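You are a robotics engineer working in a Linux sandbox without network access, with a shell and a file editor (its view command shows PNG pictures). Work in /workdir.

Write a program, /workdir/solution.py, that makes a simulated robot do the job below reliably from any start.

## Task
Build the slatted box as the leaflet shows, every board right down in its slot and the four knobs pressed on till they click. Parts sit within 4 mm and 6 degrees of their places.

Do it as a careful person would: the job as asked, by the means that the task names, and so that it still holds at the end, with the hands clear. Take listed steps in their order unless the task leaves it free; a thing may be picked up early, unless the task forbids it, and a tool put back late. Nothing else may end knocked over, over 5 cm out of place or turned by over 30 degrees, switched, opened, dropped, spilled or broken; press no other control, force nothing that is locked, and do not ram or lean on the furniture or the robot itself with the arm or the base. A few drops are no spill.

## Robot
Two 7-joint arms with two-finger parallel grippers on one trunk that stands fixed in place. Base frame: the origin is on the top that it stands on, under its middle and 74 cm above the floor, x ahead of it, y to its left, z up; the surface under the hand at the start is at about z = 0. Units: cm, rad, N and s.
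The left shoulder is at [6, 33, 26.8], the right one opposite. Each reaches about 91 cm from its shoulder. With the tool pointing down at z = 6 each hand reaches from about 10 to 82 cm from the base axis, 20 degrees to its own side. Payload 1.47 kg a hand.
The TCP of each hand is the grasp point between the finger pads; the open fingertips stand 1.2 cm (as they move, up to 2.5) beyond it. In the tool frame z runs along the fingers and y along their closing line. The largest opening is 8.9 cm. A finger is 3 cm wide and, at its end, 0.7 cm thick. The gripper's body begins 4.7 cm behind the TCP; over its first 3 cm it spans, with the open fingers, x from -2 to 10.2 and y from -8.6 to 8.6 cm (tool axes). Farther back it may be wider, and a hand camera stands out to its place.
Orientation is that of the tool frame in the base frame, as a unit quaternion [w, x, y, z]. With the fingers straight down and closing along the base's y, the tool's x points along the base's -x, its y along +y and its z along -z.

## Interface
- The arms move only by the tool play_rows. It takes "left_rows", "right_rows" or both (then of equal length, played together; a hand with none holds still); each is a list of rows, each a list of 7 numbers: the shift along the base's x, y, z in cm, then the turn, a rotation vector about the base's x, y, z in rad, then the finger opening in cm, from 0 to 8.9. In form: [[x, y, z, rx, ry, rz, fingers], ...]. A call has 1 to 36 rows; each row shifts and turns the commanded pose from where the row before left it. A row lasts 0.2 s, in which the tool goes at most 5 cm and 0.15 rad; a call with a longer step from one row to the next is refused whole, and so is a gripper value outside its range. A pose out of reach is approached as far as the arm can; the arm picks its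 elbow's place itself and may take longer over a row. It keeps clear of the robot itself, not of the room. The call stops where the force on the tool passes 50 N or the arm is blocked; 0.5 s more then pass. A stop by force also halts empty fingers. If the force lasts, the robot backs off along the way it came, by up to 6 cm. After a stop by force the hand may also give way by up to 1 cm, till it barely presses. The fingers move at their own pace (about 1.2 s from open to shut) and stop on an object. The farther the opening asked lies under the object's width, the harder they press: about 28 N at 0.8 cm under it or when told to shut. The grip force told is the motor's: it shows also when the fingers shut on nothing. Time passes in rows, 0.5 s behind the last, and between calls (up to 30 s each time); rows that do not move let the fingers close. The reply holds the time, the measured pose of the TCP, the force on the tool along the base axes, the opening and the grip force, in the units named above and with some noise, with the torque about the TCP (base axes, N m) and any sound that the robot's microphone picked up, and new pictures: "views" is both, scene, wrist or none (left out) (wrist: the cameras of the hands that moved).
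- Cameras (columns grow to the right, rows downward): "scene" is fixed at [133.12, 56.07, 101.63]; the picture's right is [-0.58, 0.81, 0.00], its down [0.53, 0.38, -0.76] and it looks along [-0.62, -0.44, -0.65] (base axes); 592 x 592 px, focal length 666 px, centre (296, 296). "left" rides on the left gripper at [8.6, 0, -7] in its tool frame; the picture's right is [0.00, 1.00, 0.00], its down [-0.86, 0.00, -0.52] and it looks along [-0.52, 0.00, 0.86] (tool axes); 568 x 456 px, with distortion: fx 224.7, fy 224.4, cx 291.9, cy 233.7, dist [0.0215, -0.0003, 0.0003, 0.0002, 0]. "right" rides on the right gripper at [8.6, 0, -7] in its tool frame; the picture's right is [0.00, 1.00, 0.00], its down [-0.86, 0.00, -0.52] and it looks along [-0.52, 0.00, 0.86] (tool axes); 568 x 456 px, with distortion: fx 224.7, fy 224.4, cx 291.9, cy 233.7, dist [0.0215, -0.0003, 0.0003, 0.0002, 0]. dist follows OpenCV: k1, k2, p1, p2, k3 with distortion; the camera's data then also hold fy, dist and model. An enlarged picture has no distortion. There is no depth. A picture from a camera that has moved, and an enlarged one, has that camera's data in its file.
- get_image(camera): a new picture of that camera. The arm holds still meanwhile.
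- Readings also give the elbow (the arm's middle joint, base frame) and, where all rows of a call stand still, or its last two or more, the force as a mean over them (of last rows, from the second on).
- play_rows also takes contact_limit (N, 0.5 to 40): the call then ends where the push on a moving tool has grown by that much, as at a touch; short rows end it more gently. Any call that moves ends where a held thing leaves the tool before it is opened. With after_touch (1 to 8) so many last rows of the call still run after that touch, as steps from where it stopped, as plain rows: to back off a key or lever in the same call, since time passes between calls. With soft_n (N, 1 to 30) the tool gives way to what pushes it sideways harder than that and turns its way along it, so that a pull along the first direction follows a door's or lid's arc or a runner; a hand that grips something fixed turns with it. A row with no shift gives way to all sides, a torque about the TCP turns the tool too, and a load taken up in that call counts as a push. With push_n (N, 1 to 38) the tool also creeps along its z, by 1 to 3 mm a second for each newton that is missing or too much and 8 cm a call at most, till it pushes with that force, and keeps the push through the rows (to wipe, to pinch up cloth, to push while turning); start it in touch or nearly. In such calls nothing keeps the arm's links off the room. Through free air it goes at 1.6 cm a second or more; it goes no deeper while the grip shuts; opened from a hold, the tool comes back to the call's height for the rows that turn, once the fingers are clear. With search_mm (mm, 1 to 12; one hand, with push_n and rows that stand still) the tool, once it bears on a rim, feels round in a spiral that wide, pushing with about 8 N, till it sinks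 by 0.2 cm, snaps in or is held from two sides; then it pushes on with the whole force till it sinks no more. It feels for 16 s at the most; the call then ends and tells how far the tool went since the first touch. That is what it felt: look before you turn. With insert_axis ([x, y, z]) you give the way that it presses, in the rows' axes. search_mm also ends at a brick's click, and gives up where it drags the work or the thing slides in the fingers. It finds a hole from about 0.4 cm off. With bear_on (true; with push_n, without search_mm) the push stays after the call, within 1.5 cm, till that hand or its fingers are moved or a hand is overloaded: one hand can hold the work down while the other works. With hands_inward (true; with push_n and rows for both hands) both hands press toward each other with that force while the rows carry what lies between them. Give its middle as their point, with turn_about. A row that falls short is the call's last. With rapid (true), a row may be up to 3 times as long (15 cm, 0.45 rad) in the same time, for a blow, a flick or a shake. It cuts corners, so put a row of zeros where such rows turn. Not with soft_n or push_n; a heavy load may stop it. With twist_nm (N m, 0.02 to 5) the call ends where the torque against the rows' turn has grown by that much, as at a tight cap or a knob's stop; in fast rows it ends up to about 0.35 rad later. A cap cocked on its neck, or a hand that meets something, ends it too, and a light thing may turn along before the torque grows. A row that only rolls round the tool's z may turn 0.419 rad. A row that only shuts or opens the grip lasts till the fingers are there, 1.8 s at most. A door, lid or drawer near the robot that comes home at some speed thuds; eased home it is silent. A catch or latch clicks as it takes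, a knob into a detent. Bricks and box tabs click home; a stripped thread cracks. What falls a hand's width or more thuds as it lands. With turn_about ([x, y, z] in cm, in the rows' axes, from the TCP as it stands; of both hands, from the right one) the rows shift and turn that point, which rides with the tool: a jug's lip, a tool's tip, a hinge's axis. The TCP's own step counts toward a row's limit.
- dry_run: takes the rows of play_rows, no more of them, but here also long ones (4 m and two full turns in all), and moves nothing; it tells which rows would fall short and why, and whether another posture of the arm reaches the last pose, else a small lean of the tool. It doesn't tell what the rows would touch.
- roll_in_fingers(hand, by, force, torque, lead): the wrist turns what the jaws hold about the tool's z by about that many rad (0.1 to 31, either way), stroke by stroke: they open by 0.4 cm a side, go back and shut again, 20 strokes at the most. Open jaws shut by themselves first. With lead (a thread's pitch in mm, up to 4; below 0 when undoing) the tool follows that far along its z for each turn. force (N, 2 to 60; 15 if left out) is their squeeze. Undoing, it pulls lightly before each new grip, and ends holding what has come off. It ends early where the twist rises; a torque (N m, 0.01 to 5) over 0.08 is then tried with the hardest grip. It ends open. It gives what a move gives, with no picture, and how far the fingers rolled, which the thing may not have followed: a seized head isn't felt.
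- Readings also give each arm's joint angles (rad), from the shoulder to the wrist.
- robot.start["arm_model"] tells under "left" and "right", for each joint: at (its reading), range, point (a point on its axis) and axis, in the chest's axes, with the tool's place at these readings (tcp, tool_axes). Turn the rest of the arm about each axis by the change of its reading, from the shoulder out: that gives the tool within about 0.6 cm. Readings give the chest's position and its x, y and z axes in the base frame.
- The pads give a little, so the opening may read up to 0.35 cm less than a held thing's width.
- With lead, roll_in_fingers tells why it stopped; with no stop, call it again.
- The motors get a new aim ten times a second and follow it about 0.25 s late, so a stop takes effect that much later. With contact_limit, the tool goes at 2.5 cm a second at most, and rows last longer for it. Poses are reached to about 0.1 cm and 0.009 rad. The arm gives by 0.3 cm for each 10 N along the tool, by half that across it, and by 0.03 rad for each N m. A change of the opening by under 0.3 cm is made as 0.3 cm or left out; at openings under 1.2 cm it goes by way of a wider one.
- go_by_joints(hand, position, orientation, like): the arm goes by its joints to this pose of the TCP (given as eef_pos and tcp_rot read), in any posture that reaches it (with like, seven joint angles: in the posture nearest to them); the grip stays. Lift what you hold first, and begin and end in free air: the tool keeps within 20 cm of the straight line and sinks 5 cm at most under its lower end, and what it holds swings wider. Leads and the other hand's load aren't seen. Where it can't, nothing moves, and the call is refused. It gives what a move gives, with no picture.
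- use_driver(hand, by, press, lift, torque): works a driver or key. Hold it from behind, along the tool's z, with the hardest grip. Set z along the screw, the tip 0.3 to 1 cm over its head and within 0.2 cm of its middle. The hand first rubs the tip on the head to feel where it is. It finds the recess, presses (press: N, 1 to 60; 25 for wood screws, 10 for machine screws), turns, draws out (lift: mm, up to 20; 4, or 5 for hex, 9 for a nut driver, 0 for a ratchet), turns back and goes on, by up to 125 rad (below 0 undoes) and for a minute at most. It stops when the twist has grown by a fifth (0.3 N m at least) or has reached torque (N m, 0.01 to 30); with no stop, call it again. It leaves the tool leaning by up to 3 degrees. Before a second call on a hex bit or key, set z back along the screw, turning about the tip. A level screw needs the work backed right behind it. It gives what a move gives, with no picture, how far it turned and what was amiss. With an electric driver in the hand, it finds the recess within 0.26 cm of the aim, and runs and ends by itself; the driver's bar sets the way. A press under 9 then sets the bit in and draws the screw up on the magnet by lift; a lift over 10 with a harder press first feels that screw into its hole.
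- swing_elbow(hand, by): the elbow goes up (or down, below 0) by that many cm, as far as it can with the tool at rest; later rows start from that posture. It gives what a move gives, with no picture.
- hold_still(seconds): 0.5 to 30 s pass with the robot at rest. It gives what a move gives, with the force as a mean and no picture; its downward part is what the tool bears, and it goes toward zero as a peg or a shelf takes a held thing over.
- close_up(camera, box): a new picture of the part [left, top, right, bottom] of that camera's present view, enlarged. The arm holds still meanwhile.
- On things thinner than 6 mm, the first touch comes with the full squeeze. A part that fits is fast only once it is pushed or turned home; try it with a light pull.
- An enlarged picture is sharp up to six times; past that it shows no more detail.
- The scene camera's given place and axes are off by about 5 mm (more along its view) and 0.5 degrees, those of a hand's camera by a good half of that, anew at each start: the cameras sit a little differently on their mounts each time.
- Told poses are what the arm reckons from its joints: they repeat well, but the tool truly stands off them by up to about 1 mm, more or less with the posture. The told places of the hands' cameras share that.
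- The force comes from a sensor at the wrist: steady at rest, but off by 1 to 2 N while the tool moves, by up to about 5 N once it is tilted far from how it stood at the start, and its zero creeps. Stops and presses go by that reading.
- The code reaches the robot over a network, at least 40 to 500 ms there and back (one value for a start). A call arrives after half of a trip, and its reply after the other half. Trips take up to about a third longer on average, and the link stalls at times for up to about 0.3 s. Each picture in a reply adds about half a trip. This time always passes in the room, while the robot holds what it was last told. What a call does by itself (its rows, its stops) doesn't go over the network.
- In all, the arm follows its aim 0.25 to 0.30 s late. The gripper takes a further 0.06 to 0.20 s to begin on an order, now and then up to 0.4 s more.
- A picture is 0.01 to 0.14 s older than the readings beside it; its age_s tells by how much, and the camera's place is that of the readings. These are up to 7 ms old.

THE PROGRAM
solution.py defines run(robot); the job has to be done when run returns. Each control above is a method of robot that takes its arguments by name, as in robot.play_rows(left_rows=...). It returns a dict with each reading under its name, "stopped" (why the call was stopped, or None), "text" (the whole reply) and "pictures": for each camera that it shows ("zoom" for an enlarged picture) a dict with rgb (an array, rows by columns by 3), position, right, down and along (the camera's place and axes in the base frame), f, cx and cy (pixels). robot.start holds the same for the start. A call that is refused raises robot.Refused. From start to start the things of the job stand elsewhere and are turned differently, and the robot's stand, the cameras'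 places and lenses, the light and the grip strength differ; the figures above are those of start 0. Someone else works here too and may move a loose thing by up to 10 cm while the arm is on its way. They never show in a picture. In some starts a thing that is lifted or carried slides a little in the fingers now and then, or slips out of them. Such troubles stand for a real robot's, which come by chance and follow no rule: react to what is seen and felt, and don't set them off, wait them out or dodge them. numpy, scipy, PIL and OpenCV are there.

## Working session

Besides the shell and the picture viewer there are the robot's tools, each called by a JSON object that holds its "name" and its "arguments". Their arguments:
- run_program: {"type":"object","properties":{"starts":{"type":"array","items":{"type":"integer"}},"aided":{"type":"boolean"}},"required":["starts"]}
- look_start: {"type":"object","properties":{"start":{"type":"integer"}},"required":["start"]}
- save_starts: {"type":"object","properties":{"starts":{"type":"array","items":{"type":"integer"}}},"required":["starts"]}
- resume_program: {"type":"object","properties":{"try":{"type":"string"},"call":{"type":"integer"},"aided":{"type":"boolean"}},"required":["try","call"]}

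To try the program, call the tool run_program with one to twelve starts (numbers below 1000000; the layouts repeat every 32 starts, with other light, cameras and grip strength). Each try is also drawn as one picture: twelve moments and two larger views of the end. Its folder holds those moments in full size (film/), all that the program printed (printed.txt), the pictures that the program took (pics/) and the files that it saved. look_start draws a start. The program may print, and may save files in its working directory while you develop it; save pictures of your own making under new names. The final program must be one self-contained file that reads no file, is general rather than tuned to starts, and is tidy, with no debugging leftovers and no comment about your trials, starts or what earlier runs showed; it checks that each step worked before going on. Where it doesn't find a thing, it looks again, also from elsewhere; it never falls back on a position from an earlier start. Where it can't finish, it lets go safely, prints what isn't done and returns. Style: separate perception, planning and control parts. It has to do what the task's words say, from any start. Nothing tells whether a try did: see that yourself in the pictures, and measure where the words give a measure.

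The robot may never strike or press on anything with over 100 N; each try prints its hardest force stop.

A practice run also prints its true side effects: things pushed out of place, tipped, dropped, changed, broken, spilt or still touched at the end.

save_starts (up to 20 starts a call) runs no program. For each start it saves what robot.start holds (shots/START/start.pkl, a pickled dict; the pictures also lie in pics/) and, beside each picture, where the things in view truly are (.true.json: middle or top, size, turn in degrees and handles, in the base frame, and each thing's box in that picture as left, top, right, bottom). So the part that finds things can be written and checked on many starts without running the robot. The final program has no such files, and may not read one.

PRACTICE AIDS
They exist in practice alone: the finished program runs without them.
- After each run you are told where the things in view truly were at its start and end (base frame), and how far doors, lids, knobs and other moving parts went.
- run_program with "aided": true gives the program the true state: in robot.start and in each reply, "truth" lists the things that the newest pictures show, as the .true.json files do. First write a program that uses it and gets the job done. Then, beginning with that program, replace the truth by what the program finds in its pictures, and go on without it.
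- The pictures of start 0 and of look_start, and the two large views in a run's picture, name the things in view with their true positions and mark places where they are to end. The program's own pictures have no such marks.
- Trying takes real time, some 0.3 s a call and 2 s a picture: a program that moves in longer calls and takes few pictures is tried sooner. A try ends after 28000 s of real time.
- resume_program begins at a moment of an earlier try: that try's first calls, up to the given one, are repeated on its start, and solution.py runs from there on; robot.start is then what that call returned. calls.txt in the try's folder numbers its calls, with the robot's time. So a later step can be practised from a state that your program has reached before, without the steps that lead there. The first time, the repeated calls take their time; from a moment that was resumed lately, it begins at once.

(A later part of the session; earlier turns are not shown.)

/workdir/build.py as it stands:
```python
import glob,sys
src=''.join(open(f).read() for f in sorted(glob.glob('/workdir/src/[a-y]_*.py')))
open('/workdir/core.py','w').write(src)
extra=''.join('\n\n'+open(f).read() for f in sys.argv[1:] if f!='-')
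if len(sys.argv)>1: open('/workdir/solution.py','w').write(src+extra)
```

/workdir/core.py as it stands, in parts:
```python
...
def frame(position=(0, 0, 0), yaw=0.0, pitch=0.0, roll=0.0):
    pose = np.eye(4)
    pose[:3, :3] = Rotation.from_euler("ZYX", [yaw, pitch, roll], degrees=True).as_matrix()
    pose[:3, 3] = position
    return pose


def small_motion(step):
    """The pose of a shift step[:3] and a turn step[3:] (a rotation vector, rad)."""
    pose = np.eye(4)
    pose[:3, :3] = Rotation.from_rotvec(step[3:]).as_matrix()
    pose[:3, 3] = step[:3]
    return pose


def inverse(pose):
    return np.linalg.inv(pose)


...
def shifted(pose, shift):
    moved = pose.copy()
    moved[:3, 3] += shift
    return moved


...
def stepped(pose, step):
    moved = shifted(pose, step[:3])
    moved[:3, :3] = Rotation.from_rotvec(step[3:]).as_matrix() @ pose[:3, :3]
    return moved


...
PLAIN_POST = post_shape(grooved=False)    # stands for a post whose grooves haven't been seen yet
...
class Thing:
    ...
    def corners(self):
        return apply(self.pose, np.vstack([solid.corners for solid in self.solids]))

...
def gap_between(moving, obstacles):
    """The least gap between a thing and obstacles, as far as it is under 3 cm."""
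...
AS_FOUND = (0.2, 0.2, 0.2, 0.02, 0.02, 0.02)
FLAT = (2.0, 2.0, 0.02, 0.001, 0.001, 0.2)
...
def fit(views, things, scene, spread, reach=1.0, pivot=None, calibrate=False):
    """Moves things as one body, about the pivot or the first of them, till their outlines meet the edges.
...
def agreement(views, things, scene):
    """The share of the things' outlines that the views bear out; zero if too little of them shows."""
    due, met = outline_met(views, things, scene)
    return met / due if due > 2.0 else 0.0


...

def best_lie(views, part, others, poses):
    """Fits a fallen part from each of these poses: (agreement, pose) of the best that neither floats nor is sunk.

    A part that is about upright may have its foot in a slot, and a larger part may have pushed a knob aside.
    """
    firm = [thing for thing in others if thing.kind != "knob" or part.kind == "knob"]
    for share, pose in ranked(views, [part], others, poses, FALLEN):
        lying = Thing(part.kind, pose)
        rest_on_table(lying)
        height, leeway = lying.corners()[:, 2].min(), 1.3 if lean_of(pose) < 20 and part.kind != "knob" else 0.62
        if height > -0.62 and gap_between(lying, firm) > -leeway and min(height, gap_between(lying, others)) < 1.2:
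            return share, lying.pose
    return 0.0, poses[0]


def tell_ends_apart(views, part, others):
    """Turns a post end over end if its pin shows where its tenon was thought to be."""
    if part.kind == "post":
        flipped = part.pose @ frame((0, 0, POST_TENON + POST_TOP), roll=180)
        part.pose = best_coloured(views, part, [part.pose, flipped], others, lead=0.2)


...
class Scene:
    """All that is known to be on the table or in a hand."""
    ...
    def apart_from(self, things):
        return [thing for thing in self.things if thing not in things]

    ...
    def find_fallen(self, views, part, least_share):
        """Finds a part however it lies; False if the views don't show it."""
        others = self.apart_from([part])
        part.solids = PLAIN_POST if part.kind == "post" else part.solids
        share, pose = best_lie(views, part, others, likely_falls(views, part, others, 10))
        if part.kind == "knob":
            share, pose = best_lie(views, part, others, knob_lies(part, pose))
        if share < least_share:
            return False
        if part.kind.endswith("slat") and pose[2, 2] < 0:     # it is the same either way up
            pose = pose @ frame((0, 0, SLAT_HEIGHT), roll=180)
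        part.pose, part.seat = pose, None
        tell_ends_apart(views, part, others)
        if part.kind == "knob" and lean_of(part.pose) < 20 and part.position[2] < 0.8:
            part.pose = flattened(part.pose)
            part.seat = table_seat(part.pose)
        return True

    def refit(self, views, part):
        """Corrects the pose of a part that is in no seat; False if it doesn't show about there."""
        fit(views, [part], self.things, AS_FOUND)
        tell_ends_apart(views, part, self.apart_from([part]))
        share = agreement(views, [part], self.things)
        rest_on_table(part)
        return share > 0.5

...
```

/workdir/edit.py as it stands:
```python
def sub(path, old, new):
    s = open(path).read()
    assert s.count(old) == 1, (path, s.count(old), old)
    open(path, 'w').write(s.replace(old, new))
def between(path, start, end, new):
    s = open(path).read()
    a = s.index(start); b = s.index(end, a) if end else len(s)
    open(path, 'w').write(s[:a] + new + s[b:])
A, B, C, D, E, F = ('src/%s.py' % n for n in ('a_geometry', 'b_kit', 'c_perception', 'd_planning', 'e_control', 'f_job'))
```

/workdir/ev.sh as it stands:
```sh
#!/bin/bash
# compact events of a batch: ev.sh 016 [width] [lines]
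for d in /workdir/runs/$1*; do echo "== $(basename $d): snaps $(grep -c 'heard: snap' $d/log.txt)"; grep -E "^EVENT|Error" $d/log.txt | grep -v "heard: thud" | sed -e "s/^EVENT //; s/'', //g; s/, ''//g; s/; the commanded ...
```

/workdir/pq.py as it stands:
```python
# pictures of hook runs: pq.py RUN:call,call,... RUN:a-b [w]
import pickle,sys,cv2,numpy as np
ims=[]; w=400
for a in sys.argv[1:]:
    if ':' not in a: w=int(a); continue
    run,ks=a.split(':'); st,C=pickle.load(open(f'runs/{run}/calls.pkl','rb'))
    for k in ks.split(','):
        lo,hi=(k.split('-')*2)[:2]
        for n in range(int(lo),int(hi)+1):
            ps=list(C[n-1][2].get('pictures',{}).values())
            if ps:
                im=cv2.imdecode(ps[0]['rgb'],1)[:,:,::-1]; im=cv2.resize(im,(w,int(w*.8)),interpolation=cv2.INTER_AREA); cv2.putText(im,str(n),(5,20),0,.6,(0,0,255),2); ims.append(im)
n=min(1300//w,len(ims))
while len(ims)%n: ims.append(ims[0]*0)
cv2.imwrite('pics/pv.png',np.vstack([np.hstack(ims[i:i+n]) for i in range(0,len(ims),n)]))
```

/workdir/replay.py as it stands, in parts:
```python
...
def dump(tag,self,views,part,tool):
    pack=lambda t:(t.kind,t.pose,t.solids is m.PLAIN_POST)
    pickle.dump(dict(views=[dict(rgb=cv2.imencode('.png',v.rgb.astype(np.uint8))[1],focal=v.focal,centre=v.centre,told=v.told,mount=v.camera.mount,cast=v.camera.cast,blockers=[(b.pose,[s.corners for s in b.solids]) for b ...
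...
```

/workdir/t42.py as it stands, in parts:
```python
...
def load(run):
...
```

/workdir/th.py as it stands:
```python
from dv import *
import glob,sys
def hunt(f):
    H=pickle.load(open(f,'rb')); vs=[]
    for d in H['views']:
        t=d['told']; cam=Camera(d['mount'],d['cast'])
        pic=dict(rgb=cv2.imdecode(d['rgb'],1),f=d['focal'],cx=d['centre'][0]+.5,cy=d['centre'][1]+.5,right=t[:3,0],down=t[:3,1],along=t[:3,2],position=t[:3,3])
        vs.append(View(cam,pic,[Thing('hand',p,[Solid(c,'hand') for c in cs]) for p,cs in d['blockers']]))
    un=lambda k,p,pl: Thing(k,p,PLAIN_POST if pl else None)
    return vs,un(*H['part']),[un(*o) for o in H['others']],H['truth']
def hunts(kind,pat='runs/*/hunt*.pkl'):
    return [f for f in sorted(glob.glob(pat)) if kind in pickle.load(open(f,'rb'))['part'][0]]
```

```bash
cd /workdir && cat seg.sh; ./seg.sh 033_start221 160 178 230; echo; ./seg.sh 033_start221 240 256 230
```

```text
#!/bin/bash
# seg.sh RUN a b [width]
awk -v a="^ #$2 " -v b="^ #$3 " '$0~a{p=1} $0~b{p=0} p' /workdir/runs/$1/log.txt | grep -v -E "close_up|^EVENT.*t=" | sed -e 's/stopped in row//; s/(right hand)//; s/(left hand)//; s/ el\[[^]]*\]//; s/ T\[[^]]*\]//; s/, /,/g; s/(own axes)//; s/ t=[0-9.]*//; s/contact_limit/cl/; s/moved/mv/' | cut -c1-${4:-190}
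 #160 l 8x[-0.07,-0.07,-10.7] g0.0  -> [56.53,16.22,13.84] F[0.7,0.2,0.8] op 2.59/24 
   fit floor(4) mv [0.07,0.03,0.06] rot [0.19,0.03,0.09] met 138/143=0.97 at [52.47,4.5,0.06] -79.5 ERR [-0.09,0.09,0.06] yaw 0.5 tilt 0/0.2
   align [-0.05,0.28,0.36] [0.2,0.12,0.27] 0.96
   fit post(1) in hand mv [-0.02,0.07,-0.13] rot [-0.05,0.84,-0.02] met 39/40=0.97 at [56.7,16.23,4.46] -169.4 ERR [-0.02,-0.02,0.01] yaw 0.6 tilt 1/0.9 [[21.0,21.0],[19.0,18.0]]
 #163 l 4x[0.01,-0.03,-1.85] g0.0  -> [56.54,16.16,11.95] F[0.6,-0.2,0.6] op 2.59/24 
 #164 l 17x[0.0,0.0,-3.4] g0.0 {'cl': 7} -> [56.63,16.11,10.0] F[0.3,0.0,1.2] op 2.59/24  13 : TOUCH
 #165 l 1x[0.0,0.0,0.0] g4.2  -> [56.63,16.12,9.99] F[0.6,0.1,0.9] op 4.24/0 
 #166 l 10x[0.0,0.0,14.5] g4.2  -> [56.59,16.17,24.6] F[0.7,-0.3,1.1] op 4.24/0 
   fit floor(5) mv [-0.05,-0.03,-0.04] rot [0.1,-0.05,-0.06] met 175/178=0.99 at [52.44,4.54,-0.04] -79.6 ERR [-0.13,0.06,-0.04] yaw 0.4 tilt 0/0.1
   align [-0.11,0.43,0.38] [0.26,0.18,0.17] 0.98
   fit post(1) mv [-0.0,0.02,-0.06] rot [0.01,-0.1,0.13] met 59/60=0.99 at [56.6,16.17,0.5] -169.5 ERR [-0.02,-0.07,-0.15] yaw 0.5 tilt 0/0.1 [[29.0,29.0],[31.0,30.0]]
NOTE #168 misfit ['','post'] -> 0.06
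PLAN left post [48.3,-7.1,0.6] -> [48.3,-7.1,0.6] tilt 0 grasp [0.0,0.0,9.4] cost 0.4
 #169 l 10x[-8.36,-23.22,-0.04] g4.2  -> [48.16,-7.1,24.48] F[0.7,-0.1,0.9] op 4.24/0 
   fit floor(5) mv [-0.03,-0.01,0.1] rot [0.1,-0.06,-0.08] met 177/186=0.95 at [52.42,4.56,0.1] -79.7 ERR [-0.16,0.05,0.1] yaw 0.3 tilt 0/0.1
   fit post(1) mv [0.01,0.0,-0.0] rot [0.01,-0.03,0.14] met 18/19=0.94 at [48.24,-7.06,0.7] 100.5 ERR [0.11,-0.15,0.05] yaw -0.5 tilt 0/0.1
   grooves 180 yaw -80 truth [-79.0]
PLAN left post [48.2,-7.1,0.7] -> [48.2,-7.1,0.7] tilt 0 grasp [0.0,0.0,9.4] cost 0.4
 #171 l 14x[-0.02,0.03,0.01] g4.2  -> [48.22,-7.02,24.49] F[0.5,0.1,1.0] op 4.24/0 
   fit floor(5) mv [0.05,-0.04,0.09] rot [0.12,-0.07,0.05] met 192/199=0.97 at [52.39,4.5,0.09] -79.6 ERR [-0.11,0.01,0.09] yaw 0.4 tilt 0/0.1
   fit post(1) mv [0.0,-0.03,0.0] rot [-0.13,0.01,0.35] met 29/29=1.00 at [48.18,-7.13,0.69] -79.1 ERR [-0.05,0.09,0.04] yaw -0.1 tilt 0/0.0
 #173 l 10x[-0.02,-0.08,-8.9] g4.2  -> [48.21,-7.11,15.62] F[0.4,0.0,1.1] op 4.24/0 
 #174 l 12x[-0.0,-0.0,-5.5] g4.2 {'cl': 6} -> [48.19,-7.17,10.08] F[1.0,0.2,1.2] op 4.24/0 
 #175 l 1x[0.0,0.0,0.0] g0.0  -> [48.2,-7.19,10.12] F[1.0,0.0,1.0] op 2.59/24 
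 #176 l 12x[0.0,0.0,14.41] g0.0  -> [48.23,-7.18,24.53] F[0.3,0.2,1.0] op 2.59/24 
 #177 l 14x[-0.02,0.05,-0.02] g0.0  -> [48.25,-7.16,24.48] F[0.7,0.0,0.8] op 0.00/15 heard: thud |  4 : the held thing left the tool; the commanded pose is now the measured one

   align [-0.55,0.27,-0.17] [0.21,0.31,-0.08] 0.99
   fit post(1) in hand mv [0.11,-0.0,-0.19] rot [0.02,-0.48,-0.03] met 21/27=0.80 at [54.38,41.46,15.35] -96.0 ERR [-0.06,0.1,0.1] yaw -0.0 tilt 0/0.3 [[13.0,12.0],[14.0,10.0]]
   fit post(1) in hand mv [0.18,-0.0,-0.1] rot [-0.01,8.91,-0.05] met 24/27=0.88 at [54.35,41.46,15.26] -96.0 ERR [-0.06,0.13,0.01] yaw -0.0 tilt 0/0.9 [[13.0,11.0],[14.0,13.0]]
   fit post(1) in hand mv [-0.01,-0.0,-0.1] rot [0.03,-8.9,-0.02] met 21/27=0.78 at [54.51,41.45,15.26] -96.1 ERR [-0.07,0.07,0.01] yaw -0.1 tilt 0/1.3 [[13.0,10.0],[14.0,11.0]]
   fit post(1) in hand mv [0.22,-0.0,-0.13] rot [-0.03,20.3,-0.06] met 24/27=0.88 at [54.29,41.46,15.29] -96.0 ERR [-0.06,0.13,0.04] yaw -0.0 tilt 0/1.5 [[13.0,10.0],[14.0,13.0]]
   fit post(1) in hand mv [-0.11,-0.0,-0.06] rot [-0.0,-20.17,-0.02] met 21/27=0.77 at [54.54,41.44,15.22] -96.1 ERR [-0.07,0.03,-0.03] yaw -0.1 tilt 0/2.1 [[13.0,10.0],[14.0,11.0]]
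   fit post(1) in hand mv [0.51,-0.02,-0.05] rot [0.03,23.81,0.03] met 6/27=0.21 at [52.89,41.64,15.42] -96.1 ERR [-0.08,-0.24,-0.01] yaw -0.1 tilt 0/12.0 [[12.0,4.0],[15.0,2.0]]
   fit post(1) in hand mv [-0.69,-0.01,1.08] rot [0.1,-21.28,-0.04] met 10/32=0.30 at [56.05,41.3,14.39] -96.1 ERR [-0.07,0.01,-0.99] yaw -0.1 tilt 0/14.9 [[16.0,6.0],[17.0,3.0]]
   fit post(1) in hand mv [0.08,0.0,0.45] rot [-0.0,-0.5,0.0] met 1/17=0.09 at [47.2,42.22,18.1] -96.1 ERR [-0.06,-2.34,-1.6] yaw -0.1 tilt 0/50.3 [[7.0,1.0],[10.0,0.0]]
   fit post(1) in hand mv [-0.03,-0.0,-0.02] rot [0.01,-0.87,-0.01] met 3/28=0.11 at [61.37,40.72,18.45] -96.1 ERR [-0.07,2.69,-1.3] yaw -0.1 tilt 0/49.4 [[14.0,2.0],[14.0,1.0]]
   fit post(1) in hand mv [0.01,0.0,0.03] rot [-0.0,0.96,-0.0] met 0/16=0.02 at [45.93,42.35,20.38] -96.1 ERR [-0.06,-3.16,-2.08] yaw -0.1 tilt 0/63.8 [[9.0,0.0],[7.0,0.0]]
   fit post(1) in hand mv [-0.03,-0.0,-0.26] rot [-0.0,-0.31,0.0] met 1/24=0.04 at [62.74,40.56,20.83] -96.1 ERR [-0.06,3.45,-2.0] yaw -0.1 tilt 0/64.9 [[11.0,1.0],[13.0,0.0]]
   fit post(1) in hand mv [0.0,0.0,0.0] rot [0.0,-0.0,-0.0] met 0/13=0.00 at [45.11,42.44,22.89] -96.1 ERR [-0.06,-3.5,-3.01] yaw -0.1 tilt 0/79.8 [[8.0,0.0],[5.0,0.0]]
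   fit post(1) in hand mv [-0.04,-0.0,-0.01] rot [-0.0,-0.71,-0.01] met 2/21=0.08 at [63.46,40.49,22.86] -96.1 ERR [-0.07,3.5,-2.96] yaw -0.1 tilt 0/79.5 [[9.0,1.0],[11.0,1.0]]
 #241 l 8x[-0.12,0.01,-10.64] g0.0  -> [54.22,41.36,13.87] F[0.7,0.1,0.7] op 2.59/24 
   fit post holder(1) mv [0.06,-0.01,-0.01] rot [0.01,0.06,-0.13] met 28/28=1.00 at [51.51,44.82,-0.01] 173.7
   align [-0.59,0.35,-0.22] [0.27,0.34,-0.09] 1.0
   fit post(1) in hand mv [-0.18,-0.03,0.09] rot [0.07,0.58,0.0] met 23/25=0.92 at [54.28,41.38,4.57] -96.0 ERR [-0.09,-0.01,0.02] yaw -0.0 tilt 0/0.8 [[13.0,12.0],[12.0,11.0]]
 #244 l 4x[0.1,-0.02,-1.69] g0.0  -> [54.32,41.44,12.23] F[0.3,0.0,0.7] op 2.59/24 
 #245 l 17x[0.0,0.0,-3.4] g0.0 {'cl': 7} -> [54.36,41.38,10.36] F[0.2,0.2,1.4] op 2.59/24  13 : TOUCH
 #246 l 1x[0.0,0.0,0.0] g4.2  -> [54.36,41.38,10.35] F[0.6,0.3,0.7] op 4.24/0 
 #247 l 10x[0.0,0.0,14.14] g4.2  -> [54.31,41.37,24.47] F[0.5,0.0,0.7] op 4.24/0 
PLAN left post [54.3,41.4,1.0] -> [48.2,-7.1,0.7] tilt 0 grasp [0.0,0.0,9.4] cost 1.4
 #248 l 15x[-0.11,0.03,0.01] g4.2  -> [54.18,41.4,24.44] F[0.6,-0.2,0.5] op 4.24/0 
   fit post holder(2) mv [-0.1,-0.03,-0.06] rot [0.11,0.12,-0.01] met 60/60=0.99 at [51.62,44.84,-0.06] 173.7
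   fit post(1) mv [-0.0,-0.01,0.0] rot [-0.01,0.01,0.24] met 18/19=0.96 at [54.35,41.42,0.96] -96.0 ERR [-0.14,0.03,-0.09] yaw -0.0 tilt 0/0.2
   grooves 0 yaw -96 truth [-96.0]
 #250 l 10x[0.11,0.04,-8.62] g4.2  -> [54.24,41.37,15.82] F[0.6,-0.2,0.8] op 4.19/0 
 #251 l 11x[0.01,-0.0,-5.5] g4.2 {'cl': 6} -> [54.28,41.42,10.37] F[0.7,0.0,0.5] op 4.19/0 
 #252 l 1x[0.0,0.0,0.0] g0.0  -> [54.29,41.42,10.39] F[0.4,-0.1,0.9] op 2.59/24 
 #253 l 12x[-0.03,0.0,14.14] g0.0  -> [54.24,41.4,24.51] F[0.5,0.2,0.2] op 2.59/24 
 #254 l 10x[-3.22,-25.78,-0.01] g0.0  -> [51.02,15.68,24.56] F[1.0,0.1,0.4] op 2.59/24 
 #255 l 9x[-2.84,-22.76,-0.03] g0.0  -> [48.18,-7.14,24.55] F[0.5,0.4,0.6] op 0.00/10 heard: thud |  9 : the held thing left the tool; the commanded pose is now the measured one
```

```bash
cd /workdir && ./seg.sh 033_start222 353 366 230;  ./seg.sh 033_start222 420 431 230; ./seg.sh 033_start224 205 222 200
```

```text
 #353 r 9x[-1.7,-2.56,-0.24] g5.6  -> [47.89,-20.47,24.74] F[-0.5,0.2,0.3] op 5.62/0 
 #354 r 9x[-1.69,-2.53,-0.24] g5.6  -> [46.19,-23.0,24.49] F[-0.1,0.1,0.3] op 5.62/0 
 #355 r 1x[0.0,0.0,0.0] g0.0 {'hand': 'right','by': 30} -> [46.2,-22.95,24.52] F[-0.2,0.3,0.3] op 5.66/0 right hand out of reach,approached as far as the arm can: row 1
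   fit cream slat(1) mv [0.07,0.08,0.02] rot [-0.61,0.02,0.46] met 90/97=0.93 at [49.38,-22.55,0.25] -8.5 ERR [0.14,-0.14,-0.15] yaw 0.5 tilt 90/83.1 [[52.0,50.0],[45.0,40.0]]
 #358 r 14x[0.43,2.2,-16.18] g5.6  -> [46.6,-20.74,8.21] F[-0.2,0.3,0.5] op 5.62/0 
 #359 r 12x[0.1,0.65,-5.46] g5.6 {'cl': 6} -> [46.73,-20.21,2.76] F[-0.5,0.3,0.4] op 5.66/0 
 #360 r 1x[0.01,0.04,0.08] g5.6  -> [46.78,-20.17,2.85] F[-0.4,0.1,0.3] op 5.66/0 
 #361 r 7x[0.0,0.0,-0.9] g5.6 {'cl': 3} -> [46.81,-20.11,2.73] F[0.0,0.4,0.3] op 5.66/0  3 : TOUCH
 #362 r 3x[0.0,0.0,0.35] g5.6  -> [46.79,-20.14,3.06] F[-0.2,0.2,0.0] op 5.66/0 
 #363 r 1x[0.0,0.0,0.0] g0.0  -> [46.8,-20.16,3.17] F[0.6,-1.1,2.4] op 0.00/22 
 #364 r 1x[0.0,0.0,0.0] g5.6  -> [46.73,-20.05,3.16] F[-0.1,0.4,3.8] op 5.66/0 
 #365 r 13x[-0.43,-2.58,21.37] g5.6  -> [46.29,-22.67,24.45] F[-0.3,0.4,0.2] op 5.62/0 
EVENT #365 seize ['','cream slat','',''] -> False
 #420 r 9x[-3.24,-2.41,-0.24] g5.6  -> [51.11,-21.01,24.76] F[-0.3,0.2,-0.1] op 5.62/0 
 #421 r 9x[-3.27,-2.42,-0.25] g5.6  -> [47.8,-23.49,24.54] F[-0.1,0.2,-0.2] op 5.62/0 
   fit cream slat(1) mv [0.1,0.21,-0.0] rot [-1.58,0.06,0.48] met 88/102=0.86 at [53.98,-23.35,0.19] -7.8 ERR [0.12,-0.05,-0.17] yaw 0.2 tilt 90/83.9 [[55.0,53.0],[48.0,35.0]]
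 #424 r 14x[0.45,2.4,-16.27] g5.6  -> [48.22,-21.01,8.16] F[-0.2,0.2,0.1] op 5.62/0 
 #425 r 11x[0.08,0.57,-5.47] g5.6 {'cl': 6} -> [48.36,-20.51,2.7] F[-1.2,-0.5,2.1] op 5.62/0 
 #426 r 7x[0.0,0.0,-0.9] g5.6 {'cl': 3} -> [48.34,-20.51,2.7] F[-0.5,-0.1,0.7] op 5.62/0  3 : TOUCH
 #427 r 3x[0.0,0.0,0.35] g5.6  -> [48.34,-20.52,3.06] F[-0.3,0.1,-0.1] op 5.62/0 
 #428 r 1x[0.0,0.0,0.0] g0.0  -> [48.38,-20.56,3.14] F[0.1,-1.2,2.4] op 0.00/22 
 #429 r 1x[0.0,0.0,0.0] g5.6  -> [48.29,-20.5,3.13] F[-0.1,0.7,2.1] op 5.58/0 
 #430 r 13x[-0.32,-2.26,21.39] g5.6  -> [48.02,-22.81,24.5] F[-0.1,0.1,0.0] op 5.58/0 
EVENT #430 seize ['','cream slat','',''] -> False
   align [0.0,-0.51,0.54] [0.01,-0.19,-0.2] 0.89
   fit end board(1) in hand mv [-0.03,-0.01,-0.12] rot [-0.03,0.07,-0.03] met 22/22=0.98 at [70.38,-14.05,13.76] 89.6 ERR [-0.14,-0.02,0.06] yaw -0.4 tilt 1/0.4 [[12.0,11.0],[10.0,10.0]]
 #206 r 4x[0.01,0.08,-1.83] g0.0  -> [70.47,-13.93,20.12] F[0.3,0.3,-0.8] op 0.68/28 
 #207 r 35x[0.0,0.0,-11.5] g0.0 {'cl': 7} -> [70.47,-13.79,10.12] F[0.1,0.3,0.0] op 0.68/27  32 : TOUCH
 #208 r 1x[0.0,0.0,0.0] g2.3  -> [70.42,-13.88,10.1] F[0.3,0.4,-0.6] op 2.28/0 
 #209 r 10x[0.0,0.0,14.39] g2.3  -> [70.45,-13.91,24.51] F[0.4,0.3,-0.8] op 2.28/0 
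   fit floor(7) mv [-0.01,0.03,0.05] rot [-0.14,0.07,0.01] met 196/210=0.93 at [59.47,-13.89,0.05] -0.5 ERR [-0.03,-0.08,0.05] yaw -0.5 tilt 0/0.2
   align [0.1,-0.4,0.52] [0.07,-0.24,-0.18] 0.87
   fit end board(1) mv [0.06,-0.05,-0.0] rot [-0.25,0.12,-0.05] met 72/84=0.85 at [70.5,-13.91,1.83] 89.5 ERR [-0.09,0.01,0.03] yaw 0.5 tilt 0/0.3 [[55.0,49.0],[29.0,23.0]]
NOTE #211 misfit ['','end board'] -> 0.07
PLAN left end board [59.4,25.3,0.9] -> [48.5,-13.8,1.9] tilt 10 grasp [0.0,0.0,8.2] cost 0.9
 #212 r 10x[-18.3,-19.2,3.98] g2.3  -> [52.19,-33.09,28.5] F[0.1,0.3,-0.5] op 2.28/0 
 #213 r 9x[-16.17,-16.93,3.51] g2.3  -> [35.98,-50.05,32.04] F[0.0,0.2,-0.3] op 2.28/0 
 #214 l 12x[23.4,-24.72,-7.48] g2.3  -> [59.55,25.16,24.43] F[0.9,0.0,-0.3] op 2.28/0 
   fit board holder(2) mv [-0.05,0.03,-0.06] rot [0.1,0.0,-0.51] met 93/95=0.98 at [59.19,20.98,-0.06] 175.7
   fit end board(1) mv [0.01,-0.01,0.01] rot [-0.09,-0.04,-0.05] met 48/48=1.00 at [59.52,25.26,0.75] -4.4 ERR [0.02,-0.03,-0.05] yaw -0.4 tilt 0/0.2
 #216 l 11x[0.04,0.07,-10.02] g2.3  -> [59.5,25.28,14.36] F[0.2,-0.2,-0.2] op 2.28/0 
 #217 l 11x[-0.0,-0.02,-5.5] g2.3 {'cl': 6} -> [59.53,25.33,8.93] F[0.4,0.2,-0.1] op 2.28/0 
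 #218 l 1x[0.0,0.0,0.0] g0.0  -> [59.53,25.33,8.92] F[0.6,0.4,-0.3] op 0.68/28 
 #219 l 13x[0.0,0.05,15.55] g0.0  -> [59.51,25.3,24.54] F[0.3,0.4,-0.7] op 0.68/28 
EVENT DROP end board [58.0,21.0,24.0]
 #220 l 7x[-3.81,-13.54,0.0] g2.2  -> [55.67,11.8,24.48] F[0.2,0.0,-0.2] op 2.20/0 heard: thud,thud
 #221 l 11x[-0.35,-2.37,0.52] g2.2  -> [55.41,9.37,25.02] F[-0.1,0.1,-0.4] op 2.20/0 
```

```bash
cd /workdir && ls runs/*/hunt*.pkl | wc -l && ls -d runs/*/hunt*.pkl | cut -d/ -f2 | cut -d_ -f1 | sort | uniq -c | tr '\n' ' ' && cat > t57.py <<'EOF'
from th import *
import re
# the poses found in the logs, for fallen parts other than knobs
k=int(sys.argv[1]); out={}
fs=[f for f in sorted(glob.glob('runs/0[23]*/hunt*.pkl')) if f[5:8]>='025']
fs=[f for f in fs if pickle.load(open(f,'rb'))['part'][0]!='knob']
for f in fs[k::2]:
    vs,part,others,truth=hunt(f)
    if not truth: continue
    sc=Scene(); sc.things=others+[part]
    if sc.find_fallen(vs,part,.65): out[f]=part.pose
pickle.dump(out,open('t57_%d.pkl'%k,'wb')); print(len(fs),len(out))
EOF
(OMP_NUM_THREADS=1 timeout 560 python t57.py 0 & OMP_NUM_THREADS=1 timeout 560 python t57.py 1; wait)
```

```text
1098
     68 019      15 020     278 021      99 022     113 024      75 025     115 029      12 031     186 032     137 033 287 136
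287 133
```

```bash
cd /workdir && cat > e11.py <<'EOF'
from edit import *
sub(C, '''def best_lie(''', '''def lay_flat(views, part, others):
    """Takes a post or board that lies nearly flat as flat on the table, if there is room and the views allow it."""
    found, scene, middle = part.pose, [part, *others], frame(part.middle)
    up = max(*found[:3, :2].T, *-found[:3, :2].T, key=lambda axis: axis[2])
    if part.kind != "knob" and up[2] > 0.93 and part.corners()[:, 2].min() < 0.3:
        share = agreement(views, [part], scene)
        part.pose = middle @ small_motion(np.r_[0, 0, 0, np.cross(up, (0, 0, 1)) / up[2] ** (1 / 3)]) @ inverse(middle) @ found
        part.pose = shifted(part.pose, (0, 0, -part.corners()[:, 2].min()))
        fit(views, [part], scene, FLAT, reach=0.5, pivot=middle)
        if gap_between(part, others) < -0.2 or agreement(views, [part], scene) < share - 0.1:
            part.pose = found


def best_lie(''')
EOF
python e11.py && python build.py && cat > t58.py <<'EOF'
from th import *
import core
P={**pickle.load(open('t57_0.pkl','rb')),**pickle.load(open('t57_1.pkl','rb'))}
N={'post':'corner post','green slat':'side slat','cream slat':'side slat','end board':'end board','divider':'divider board'}
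rows=[]
for f in sorted(P):
    vs,part,others,truth=hunt(f); part.pose=P[f]; part.solids=PLAIN_POST if part.kind=='post' else part.solids
    c=[q for q in truth if q['name']==N[part.kind]]
    if not c: continue
    q=min(c,key=lambda q:np.linalg.norm(np.array(q['centre'])-part.middle))
    p0=part.pose; m0=part.middle; a0=agreement(vs,[part],others+[part])
    up=max(*p0[:3,:2].T,*-p0[:3,:2].T,key=lambda a:a[2])
    if not(up[2]>0.93 and part.corners()[:,2].min()<0.3): continue
    lay_flat(vs,part,others); ch=part.pose is not p0; a1=agreement(vs,[part],others+[part])
    flat=q['centre'][2]<(1.38 if part.kind=='post' else 0.41)
    print(f[5:-4],part.kind[:5],'FLAT' if flat else 'lean',q['centre'][2],q['tilt'],'off %.0f'%np.degrees(np.arccos(up[2])),'ch' if ch else '--','%.2f %.2f'%(a0,a1),'err %.2f %.2f'%(np.linalg.norm(m0-q['centre']),np.linalg.norm(part.middle-q['centre'])))
EOF
python t58.py > o1.txt; wc -l o1.txt; echo FLAT-not-changed; grep FLAT o1.txt | grep -- ' -- ' ; echo lean-changed; grep ' lean ' o1.txt | grep ' ch '; echo; grep FLAT o1.txt | grep ' ch ' | awk '{a+=$(NF-1);b+=$NF; if($(NF-1)>m)m=$(NF-1); if($NF>n)n=$NF} END{print NR,a/NR,b/NR,m,n}'; grep ' lean ' o1.txt | grep -c -- ' -- '
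```

```text
145 o1.txt
FLAT-not-changed
033_start220/hunt188 green FLAT 0.4 90 off 2 -- 0.97 0.97 err 0.07 0.07
033_start220/hunt196 green FLAT 0.4 90 off 1 -- 1.00 1.00 err 0.06 0.06
033_start222/hunt519 cream FLAT 0.4 90 off 5 -- 0.98 0.98 err 0.15 0.15
033_start222/hunt526 cream FLAT 0.4 90 off 2 -- 0.96 0.96 err 0.09 0.09
lean-changed

102 0.17451 0.108039 0.70 0.24
39
```

```bash
cd /workdir && cat > e12.py <<'EOF'
from edit import *
between(C, 'def lay_flat(', 'def best_lie(', '''def lay_flat(views, part, others):
    """Takes a post or board that lies nearly flat as flat on the table, if there is room and the views allow it."""
    found, scene, middle = part.pose, [part, *others], frame(part.middle)
    up = max(*found[:3, :2].T, *-found[:3, :2].T, key=lambda axis: axis[2])
    if part.kind != "knob" and up[2] > 0.93 and part.corners()[:, 2].min() < 0.3:
        share, levelling = agreement(views, [part], scene), Rotation.align_vectors([(0, 0, 1)], [up])[0]
        part.pose = stepped(middle, np.r_[0, 0, 0, levelling.as_rotvec()]) @ inverse(middle) @ found
        part.pose = shifted(part.pose, (0, 0, -part.corners()[:, 2].min()))
        fit(views, [part], scene, FLAT, reach=0.5, pivot=middle)
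        if gap_between(part, others) < -0.2 or agreement(views, [part], scene) < share - 0.1:
            part.pose = found


''')
sub(C, '''        part.pose, part.seat = pose, None
        tell_ends_apart(views, part, others)
''', '''        part.pose, part.seat = pose, None
        lay_flat(views, part, others)
        tell_ends_apart(views, part, others)
''')
sub(C, '''        fit(views, [part], self.things, AS_FOUND)
        tell_ends_apart(views, part, self.apart_from([part]))
''', '''        others = self.apart_from([part])
        fit(views, [part], self.things, AS_FOUND)
        lay_flat(views, part, others)
        tell_ends_apart(views, part, others)
''')
EOF
python e12.py && python build.py && python t58.py > o2.txt; diff o1.txt o2.txt | head; ./ev.sh 033_start222 140 130 | tr ';' '\n' | tail -n +70 | grep -v misfit | head -40; ./seg.sh 033_start222 104 130 160 | grep -v -E "fit|align"
```

```text
119c119
< 033_start222/hunt271 cream FLAT 0.4 90 off 10 ch 0.85 0.99 err 0.48 0.17
---
> 033_start222/hunt271 cream FLAT 0.4 90 off 10 ch 0.85 0.98 err 0.48 0.18
130c130
< 033_start222/hunt401 cream FLAT 0.4 90 off 8 ch 0.86 0.90 err 0.27 0.12
---
> 033_start222/hunt401 cream FLAT 0.4 90 off 8 ch 0.86 0.89 err 0.27 0.12
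rescue None 0s
righting None
dragging cream slat (right,[47.4,-19.7,3.6],0,[-0.6,-2.9,0.0])
#519 ff cream slat -> True [46.9,-22.4,0.5] lean 85  E [0.05,-0.13,0.05]
#526 ff cream slat -> True [47.0,-22.5,0.5] lean 88  E [-0.0,-0.05,-0.07]
rescue right cream slat rims True tilt -20 roll 2 grasp [-3.0,-2.6,2.3] -> ([5.2,0.0,5.1],20) [52.0,-16.0,6.0] cost 17.1 2s
#568 t=1450 [55.5,-16.11,22.55] (right hand): the held thing left the tool
#575 ff cream slat -> True [54.1,-16.7,9.0] lean 32  E [-0.1,0.1,0.03]
#582 ff cream slat -> True [54.0,-16.7,8.9] lean 32  E [-0.06,0.08,0.02]
rescue right cream slat rims False tilt 42 roll -1 grasp [3.2,0.0,5.0] -> None [52.0,-15.0,6.0] cost 0.8 3s
#625 seize [knob] -> False
#633 ff knob -> True [50.0,-36.8,1.2] lean 0  E [-0.05,-0.14,-0.05]
#640 ff knob -> True [49.9,-36.8,1.2] lean 0  E [-0.05,-0.15,-0.05]
regain [-0.382,0.239,0.873,1.815,0.075,1.1,-1.333]
regained [0.398,-0.134,0.035,1.574,0.005,1.696,0.0]

 #106 l 4x[0.05,0.04,-1.73] g0.0  -> [44.19,-1.13,12.05] F[-0.1,0.4,-0.1] op 2.61/28 
 #107 l 17x[0.0,0.0,-3.4] g0.0 {'cl': 7} -> [44.13,-1.13,11.22] F[-0.9,0.4,0.6] op 2.61/28  8 : TOUCH
EVENT #107 lower post short 1.06
 #108 l 3x[-0.09,0.13,0.84] g0.0  -> [44.07,-1.02,12.07] F[-0.1,0.3,0.0] op 2.61/28 
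 #109 l 17x[0.0,0.0,-3.4] g0.0 {'cl': 7} -> [44.08,-1.01,11.25] F[-0.2,0.3,-0.2] op 2.61/28  8 : TOUCH
EVENT #109 lower post short 1.09
 #110 l 3x[0.12,-0.22,0.81] g0.0  -> [44.17,-1.24,12.1] F[-0.2,0.4,-0.5] op 2.61/28 
 #111 l 17x[0.0,0.0,-3.4] g0.0 {'cl': 7} -> [44.11,-1.26,11.22] F[-1.1,0.4,0.6] op 2.61/28  8 : TOUCH
EVENT #111 lower post short 1.06
 #112 l 3x[-0.11,0.07,0.84] g0.0  -> [44.01,-1.16,12.05] F[0.0,0.3,-0.1] op 2.61/27 
 #113 l 17x[0.0,0.0,-3.4] g0.0 {'cl': 7} -> [44.09,-1.12,11.08] F[-0.3,1.0,0.2] op 2.61/28  8 : TOUCH
EVENT #113 lower post short 0.92
 #114 l 3x[0.14,0.09,0.98] g0.0  -> [44.23,-1.09,12.15] F[-0.4,0.4,-0.2] op 2.61/28 
 #115 l 1x[0.0,0.02,-0.04] g0.0  -> [44.22,-1.08,12.1] F[-0.4,0.4,-0.1] op 2.61/28 
 #116 l 17x[0.0,0.0,-3.4] g0.0 {'cl': 7} -> [44.19,-1.11,11.28] F[-0.5,0.3,0.9] op 2.61/28  8 : TOUCH
EVENT #116 lower post short 1.12
 #117 l 3x[-0.11,-0.25,0.78] g0.0  -> [44.06,-1.28,12.02] F[-0.4,0.5,-0.6] op 2.61/28 
 #118 l 1x[0.01,-0.03,0.02] g0.0  -> [44.1,-1.27,12.06] F[-0.2,0.3,-0.1] op 2.61/27 
 #119 l 17x[0.0,0.0,-3.4] g0.0 {'cl': 7} -> [44.11,-1.38,11.28] F[-0.7,0.6,1.0] op 2.61/28  7 : TOUCH
EVENT #119 lower post short 1.12
 #120 l 3x[0.05,0.51,0.78] g0.0  -> [44.06,-0.82,12.09] F[-0.1,0.4,-0.2] op 2.61/28 
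 #121 l 17x[0.0,0.0,-3.4] g0.0 {'cl': 7} -> [44.08,-0.87,11.28] F[-0.5,0.4,0.9] op 2.61/28  8 : TOUCH
EVENT #121 lower post short 1.12
 #122 l 3x[0.28,-0.29,0.78] g0.0  -> [44.34,-1.09,12.08] F[-0.1,0.3,-0.3] op 2.61/27 
 #123 l 1x[0.01,-0.03,-0.01] g0.0  -> [44.41,-1.17,12.07] F[0.3,0.6,-0.2] op 2.61/28 
 #124 l 17x[0.0,0.0,-3.4] g0.0 {'cl': 7} -> [44.39,-1.21,11.29] F[-0.4,0.7,0.7] op 2.61/28  7 : TOUCH
EVENT #124 lower post short 1.13
 #125 l 3x[-0.52,0.14,0.77] g0.0  -> [43.9,-0.96,12.07] F[-0.2,0.2,0.0] op 2.61/28 
 #126 l 17x[0.0,0.0,-3.4] g0.0 {'cl': 7} -> [43.93,-1.04,10.05] F[0.0,0.2,1.3] op 2.61/28  14 : TOUCH
 #127 l 1x[0.0,0.0,0.0] g4.2  -> [43.88,-0.98,10.08] F[0.1,0.2,0.2] op 4.21/0 
 #128 l 10x[0.0,0.0,14.44] g4.2  -> [43.84,-1.01,24.47] F[-0.1,0.2,0.3] op 4.21/0 
```

```bash
cd /workdir && ./seg.sh 033_start222 90 107 210 | grep -v "met [0-9]/"; ./seg.sh 033_start222 128 132 210; grep -E "mount" runs/033_start222/log.txt; python pq.py 380 033_start222:104-105
```

```text
 #90 l 10x[0.0,0.0,14.55] g4.2  -> [41.75,-13.34,24.59] F[-0.2,0.6,0.2] op 4.21/0 
   fit floor(4) mv [0.01,-0.02,-0.03] rot [-0.18,-0.01,0.11] met 152/154=0.99 at [53.45,-9.11,-0.03] -9.8 ERR [0.05,0.0,-0.03] yaw 0.2 tilt 0/0.2
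   align [0.68,0.03,-1.25] [0.05,0.05,-0.13] 0.98
   fit post(1) mv [0.01,-0.0,0.02] rot [-0.02,-0.01,0.1] met 68/69=0.99 at [41.86,-13.4,0.61] -9.7 ERR [0.07,-0.07,-0.04] yaw 0.3 tilt 0/0.2 [[29.0,28.0],[40.0,40.0]]
NOTE #92 misfit ['','post'] -> 0.03
PLAN left post [40.7,36.9,1.0] -> [44.0,-1.2,0.5] tilt 0 grasp [0.0,0.0,9.4] cost 0.2
 #93 l 10x[-0.58,26.69,-0.02] g4.2  -> [41.25,13.42,24.55] F[-0.2,-0.1,0.4] op 4.21/0 
 #94 l 9x[-0.52,23.52,-0.03] g4.2  -> [40.66,36.93,24.58] F[-0.2,0.4,0.2] op 4.21/0 
   fit post holder(2) mv [0.01,-0.04,-0.01] rot [-0.1,0.05,0.02] met 66/66=1.00 at [44.92,38.24,-0.01] 63.4
   fit post(1) mv [0.0,-0.02,0.0] rot [-0.06,-0.01,-0.08] met 26/26=1.00 at [40.75,36.86,0.99] -116.8 ERR [-0.08,0.0,-0.06] yaw 0.2 tilt 0/0.1
 #96 l 10x[0.05,-0.02,-8.64] g4.2  -> [40.72,36.91,15.87] F[-0.3,0.2,0.1] op 4.21/0 
 #97 l 12x[-0.0,-0.0,-5.5] g4.2 {'cl': 6} -> [40.75,36.85,10.33] F[-0.1,0.3,0.3] op 4.21/0 
 #98 l 1x[0.0,0.0,0.0] g0.0  -> [40.77,36.85,10.36] F[0.1,0.3,0.6] op 2.61/28 
 #99 l 12x[0.01,0.01,14.11] g0.0  -> [40.74,36.87,24.46] F[-0.7,0.3,-0.1] op 2.61/27 
 #100 l 13x[3.23,-37.97,0.03] g0.0  -> [44.02,-0.99,24.41] F[-0.1,0.4,-0.1] op 2.61/28 
   fit floor(4) mv [0.04,0.03,0.01] rot [0.01,-0.03,-0.01] met 102/103=0.99 at [53.49,-9.09,0.01] -9.8 ERR [0.09,0.03,0.01] yaw 0.2 tilt 0/0.0
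   align [0.47,0.15,-1.27] [0.12,0.18,-0.25] 0.97
   fit post(1) in hand mv [-0.05,-0.03,0.09] rot [0.02,-1.39,-0.02] met 30/32=0.91 at [43.75,-0.97,14.92] -100.2 ERR [-0.04,-0.02,-0.03] yaw -0.2 tilt 2/1.4 [[18.0,16.0],[14.0,13.0]]
 #103 l 8x[0.05,-0.14,-10.67] g0.0  -> [44.09,-1.1,13.79] F[-0.2,0.1,-0.1] op 2.61/27 
   fit floor(4) mv [-0.01,0.03,0.05] rot [-0.04,-0.05,0.07] met 91/92=0.99 at [53.48,-9.06,0.05] -9.8 ERR [0.07,0.05,0.05] yaw 0.2 tilt 0/0.1
   align [0.55,0.08,-1.3] [0.1,0.14,-0.27] 0.98
   fit post(1) in hand mv [-0.09,0.06,0.03] rot [-0.05,-0.02,0.01] met 29/31=0.93 at [43.94,-1.15,4.26] -99.8 ERR [-0.06,-0.06,0.01] yaw 0.2 tilt 0/0.3 [[19.0,18.0],[13.0,11.0]]
 #106 l 4x[0.05,0.04,-1.73] g0.0  -> [44.19,-1.13,12.05] F[-0.1,0.4,-0.1] op 2.61/28 
 #128 l 10x[0.0,0.0,14.44] g4.2  -> [43.84,-1.01,24.47] F[-0.1,0.2,0.3] op 4.21/0 
   fit floor(5) mv [0.02,0.04,0.05] rot [-0.13,-0.01,-0.12] met 119/123=0.97 at [53.51,-9.03,0.05] -9.9 ERR [0.11,-0.01,0.05] yaw 0.1 tilt 0/0.1
   align [0.73,0.02,-1.31] [0.07,0.05,-0.22] 0.97
   fit post(1) mv [-0.02,-0.04,0.02] rot [0.04,0.06,0.07] met 58/59=0.97 at [44.0,-1.05,0.66] -99.8 ERR [-0.07,0.09,0.01] yaw 0.2 tilt 0/0.1 [[28.0,27.0],[31.0,31.0]]
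NOTE #130 misfit ['','post'] -> 0.05
PLAN left divider [49.1,21.5,0.8] -> [53.5,-9.0,0.7] tilt 10 grasp [0.0,0.0,8.2] cost 1.3
 #131 l 9x[5.19,22.53,0.01] g2.3  -> [49.09,21.61,24.47] F[-0.5,0.4,0.8] op 2.30/0 
   mount [0.0, -0.04, -0.37] [0.44, -0.12, -0.02] [1.0, 1.0, 1.0]
   mount [0.14, 0.1, 0.03] [0.16, 0.02, -0.02] [1.0, 1.0, 1.0]
```

```bash
cd /workdir && cp -r src src_v29 && python build.py hook.py drop4.py && awk 'length>120' core.py
```

```text
(no output)
```

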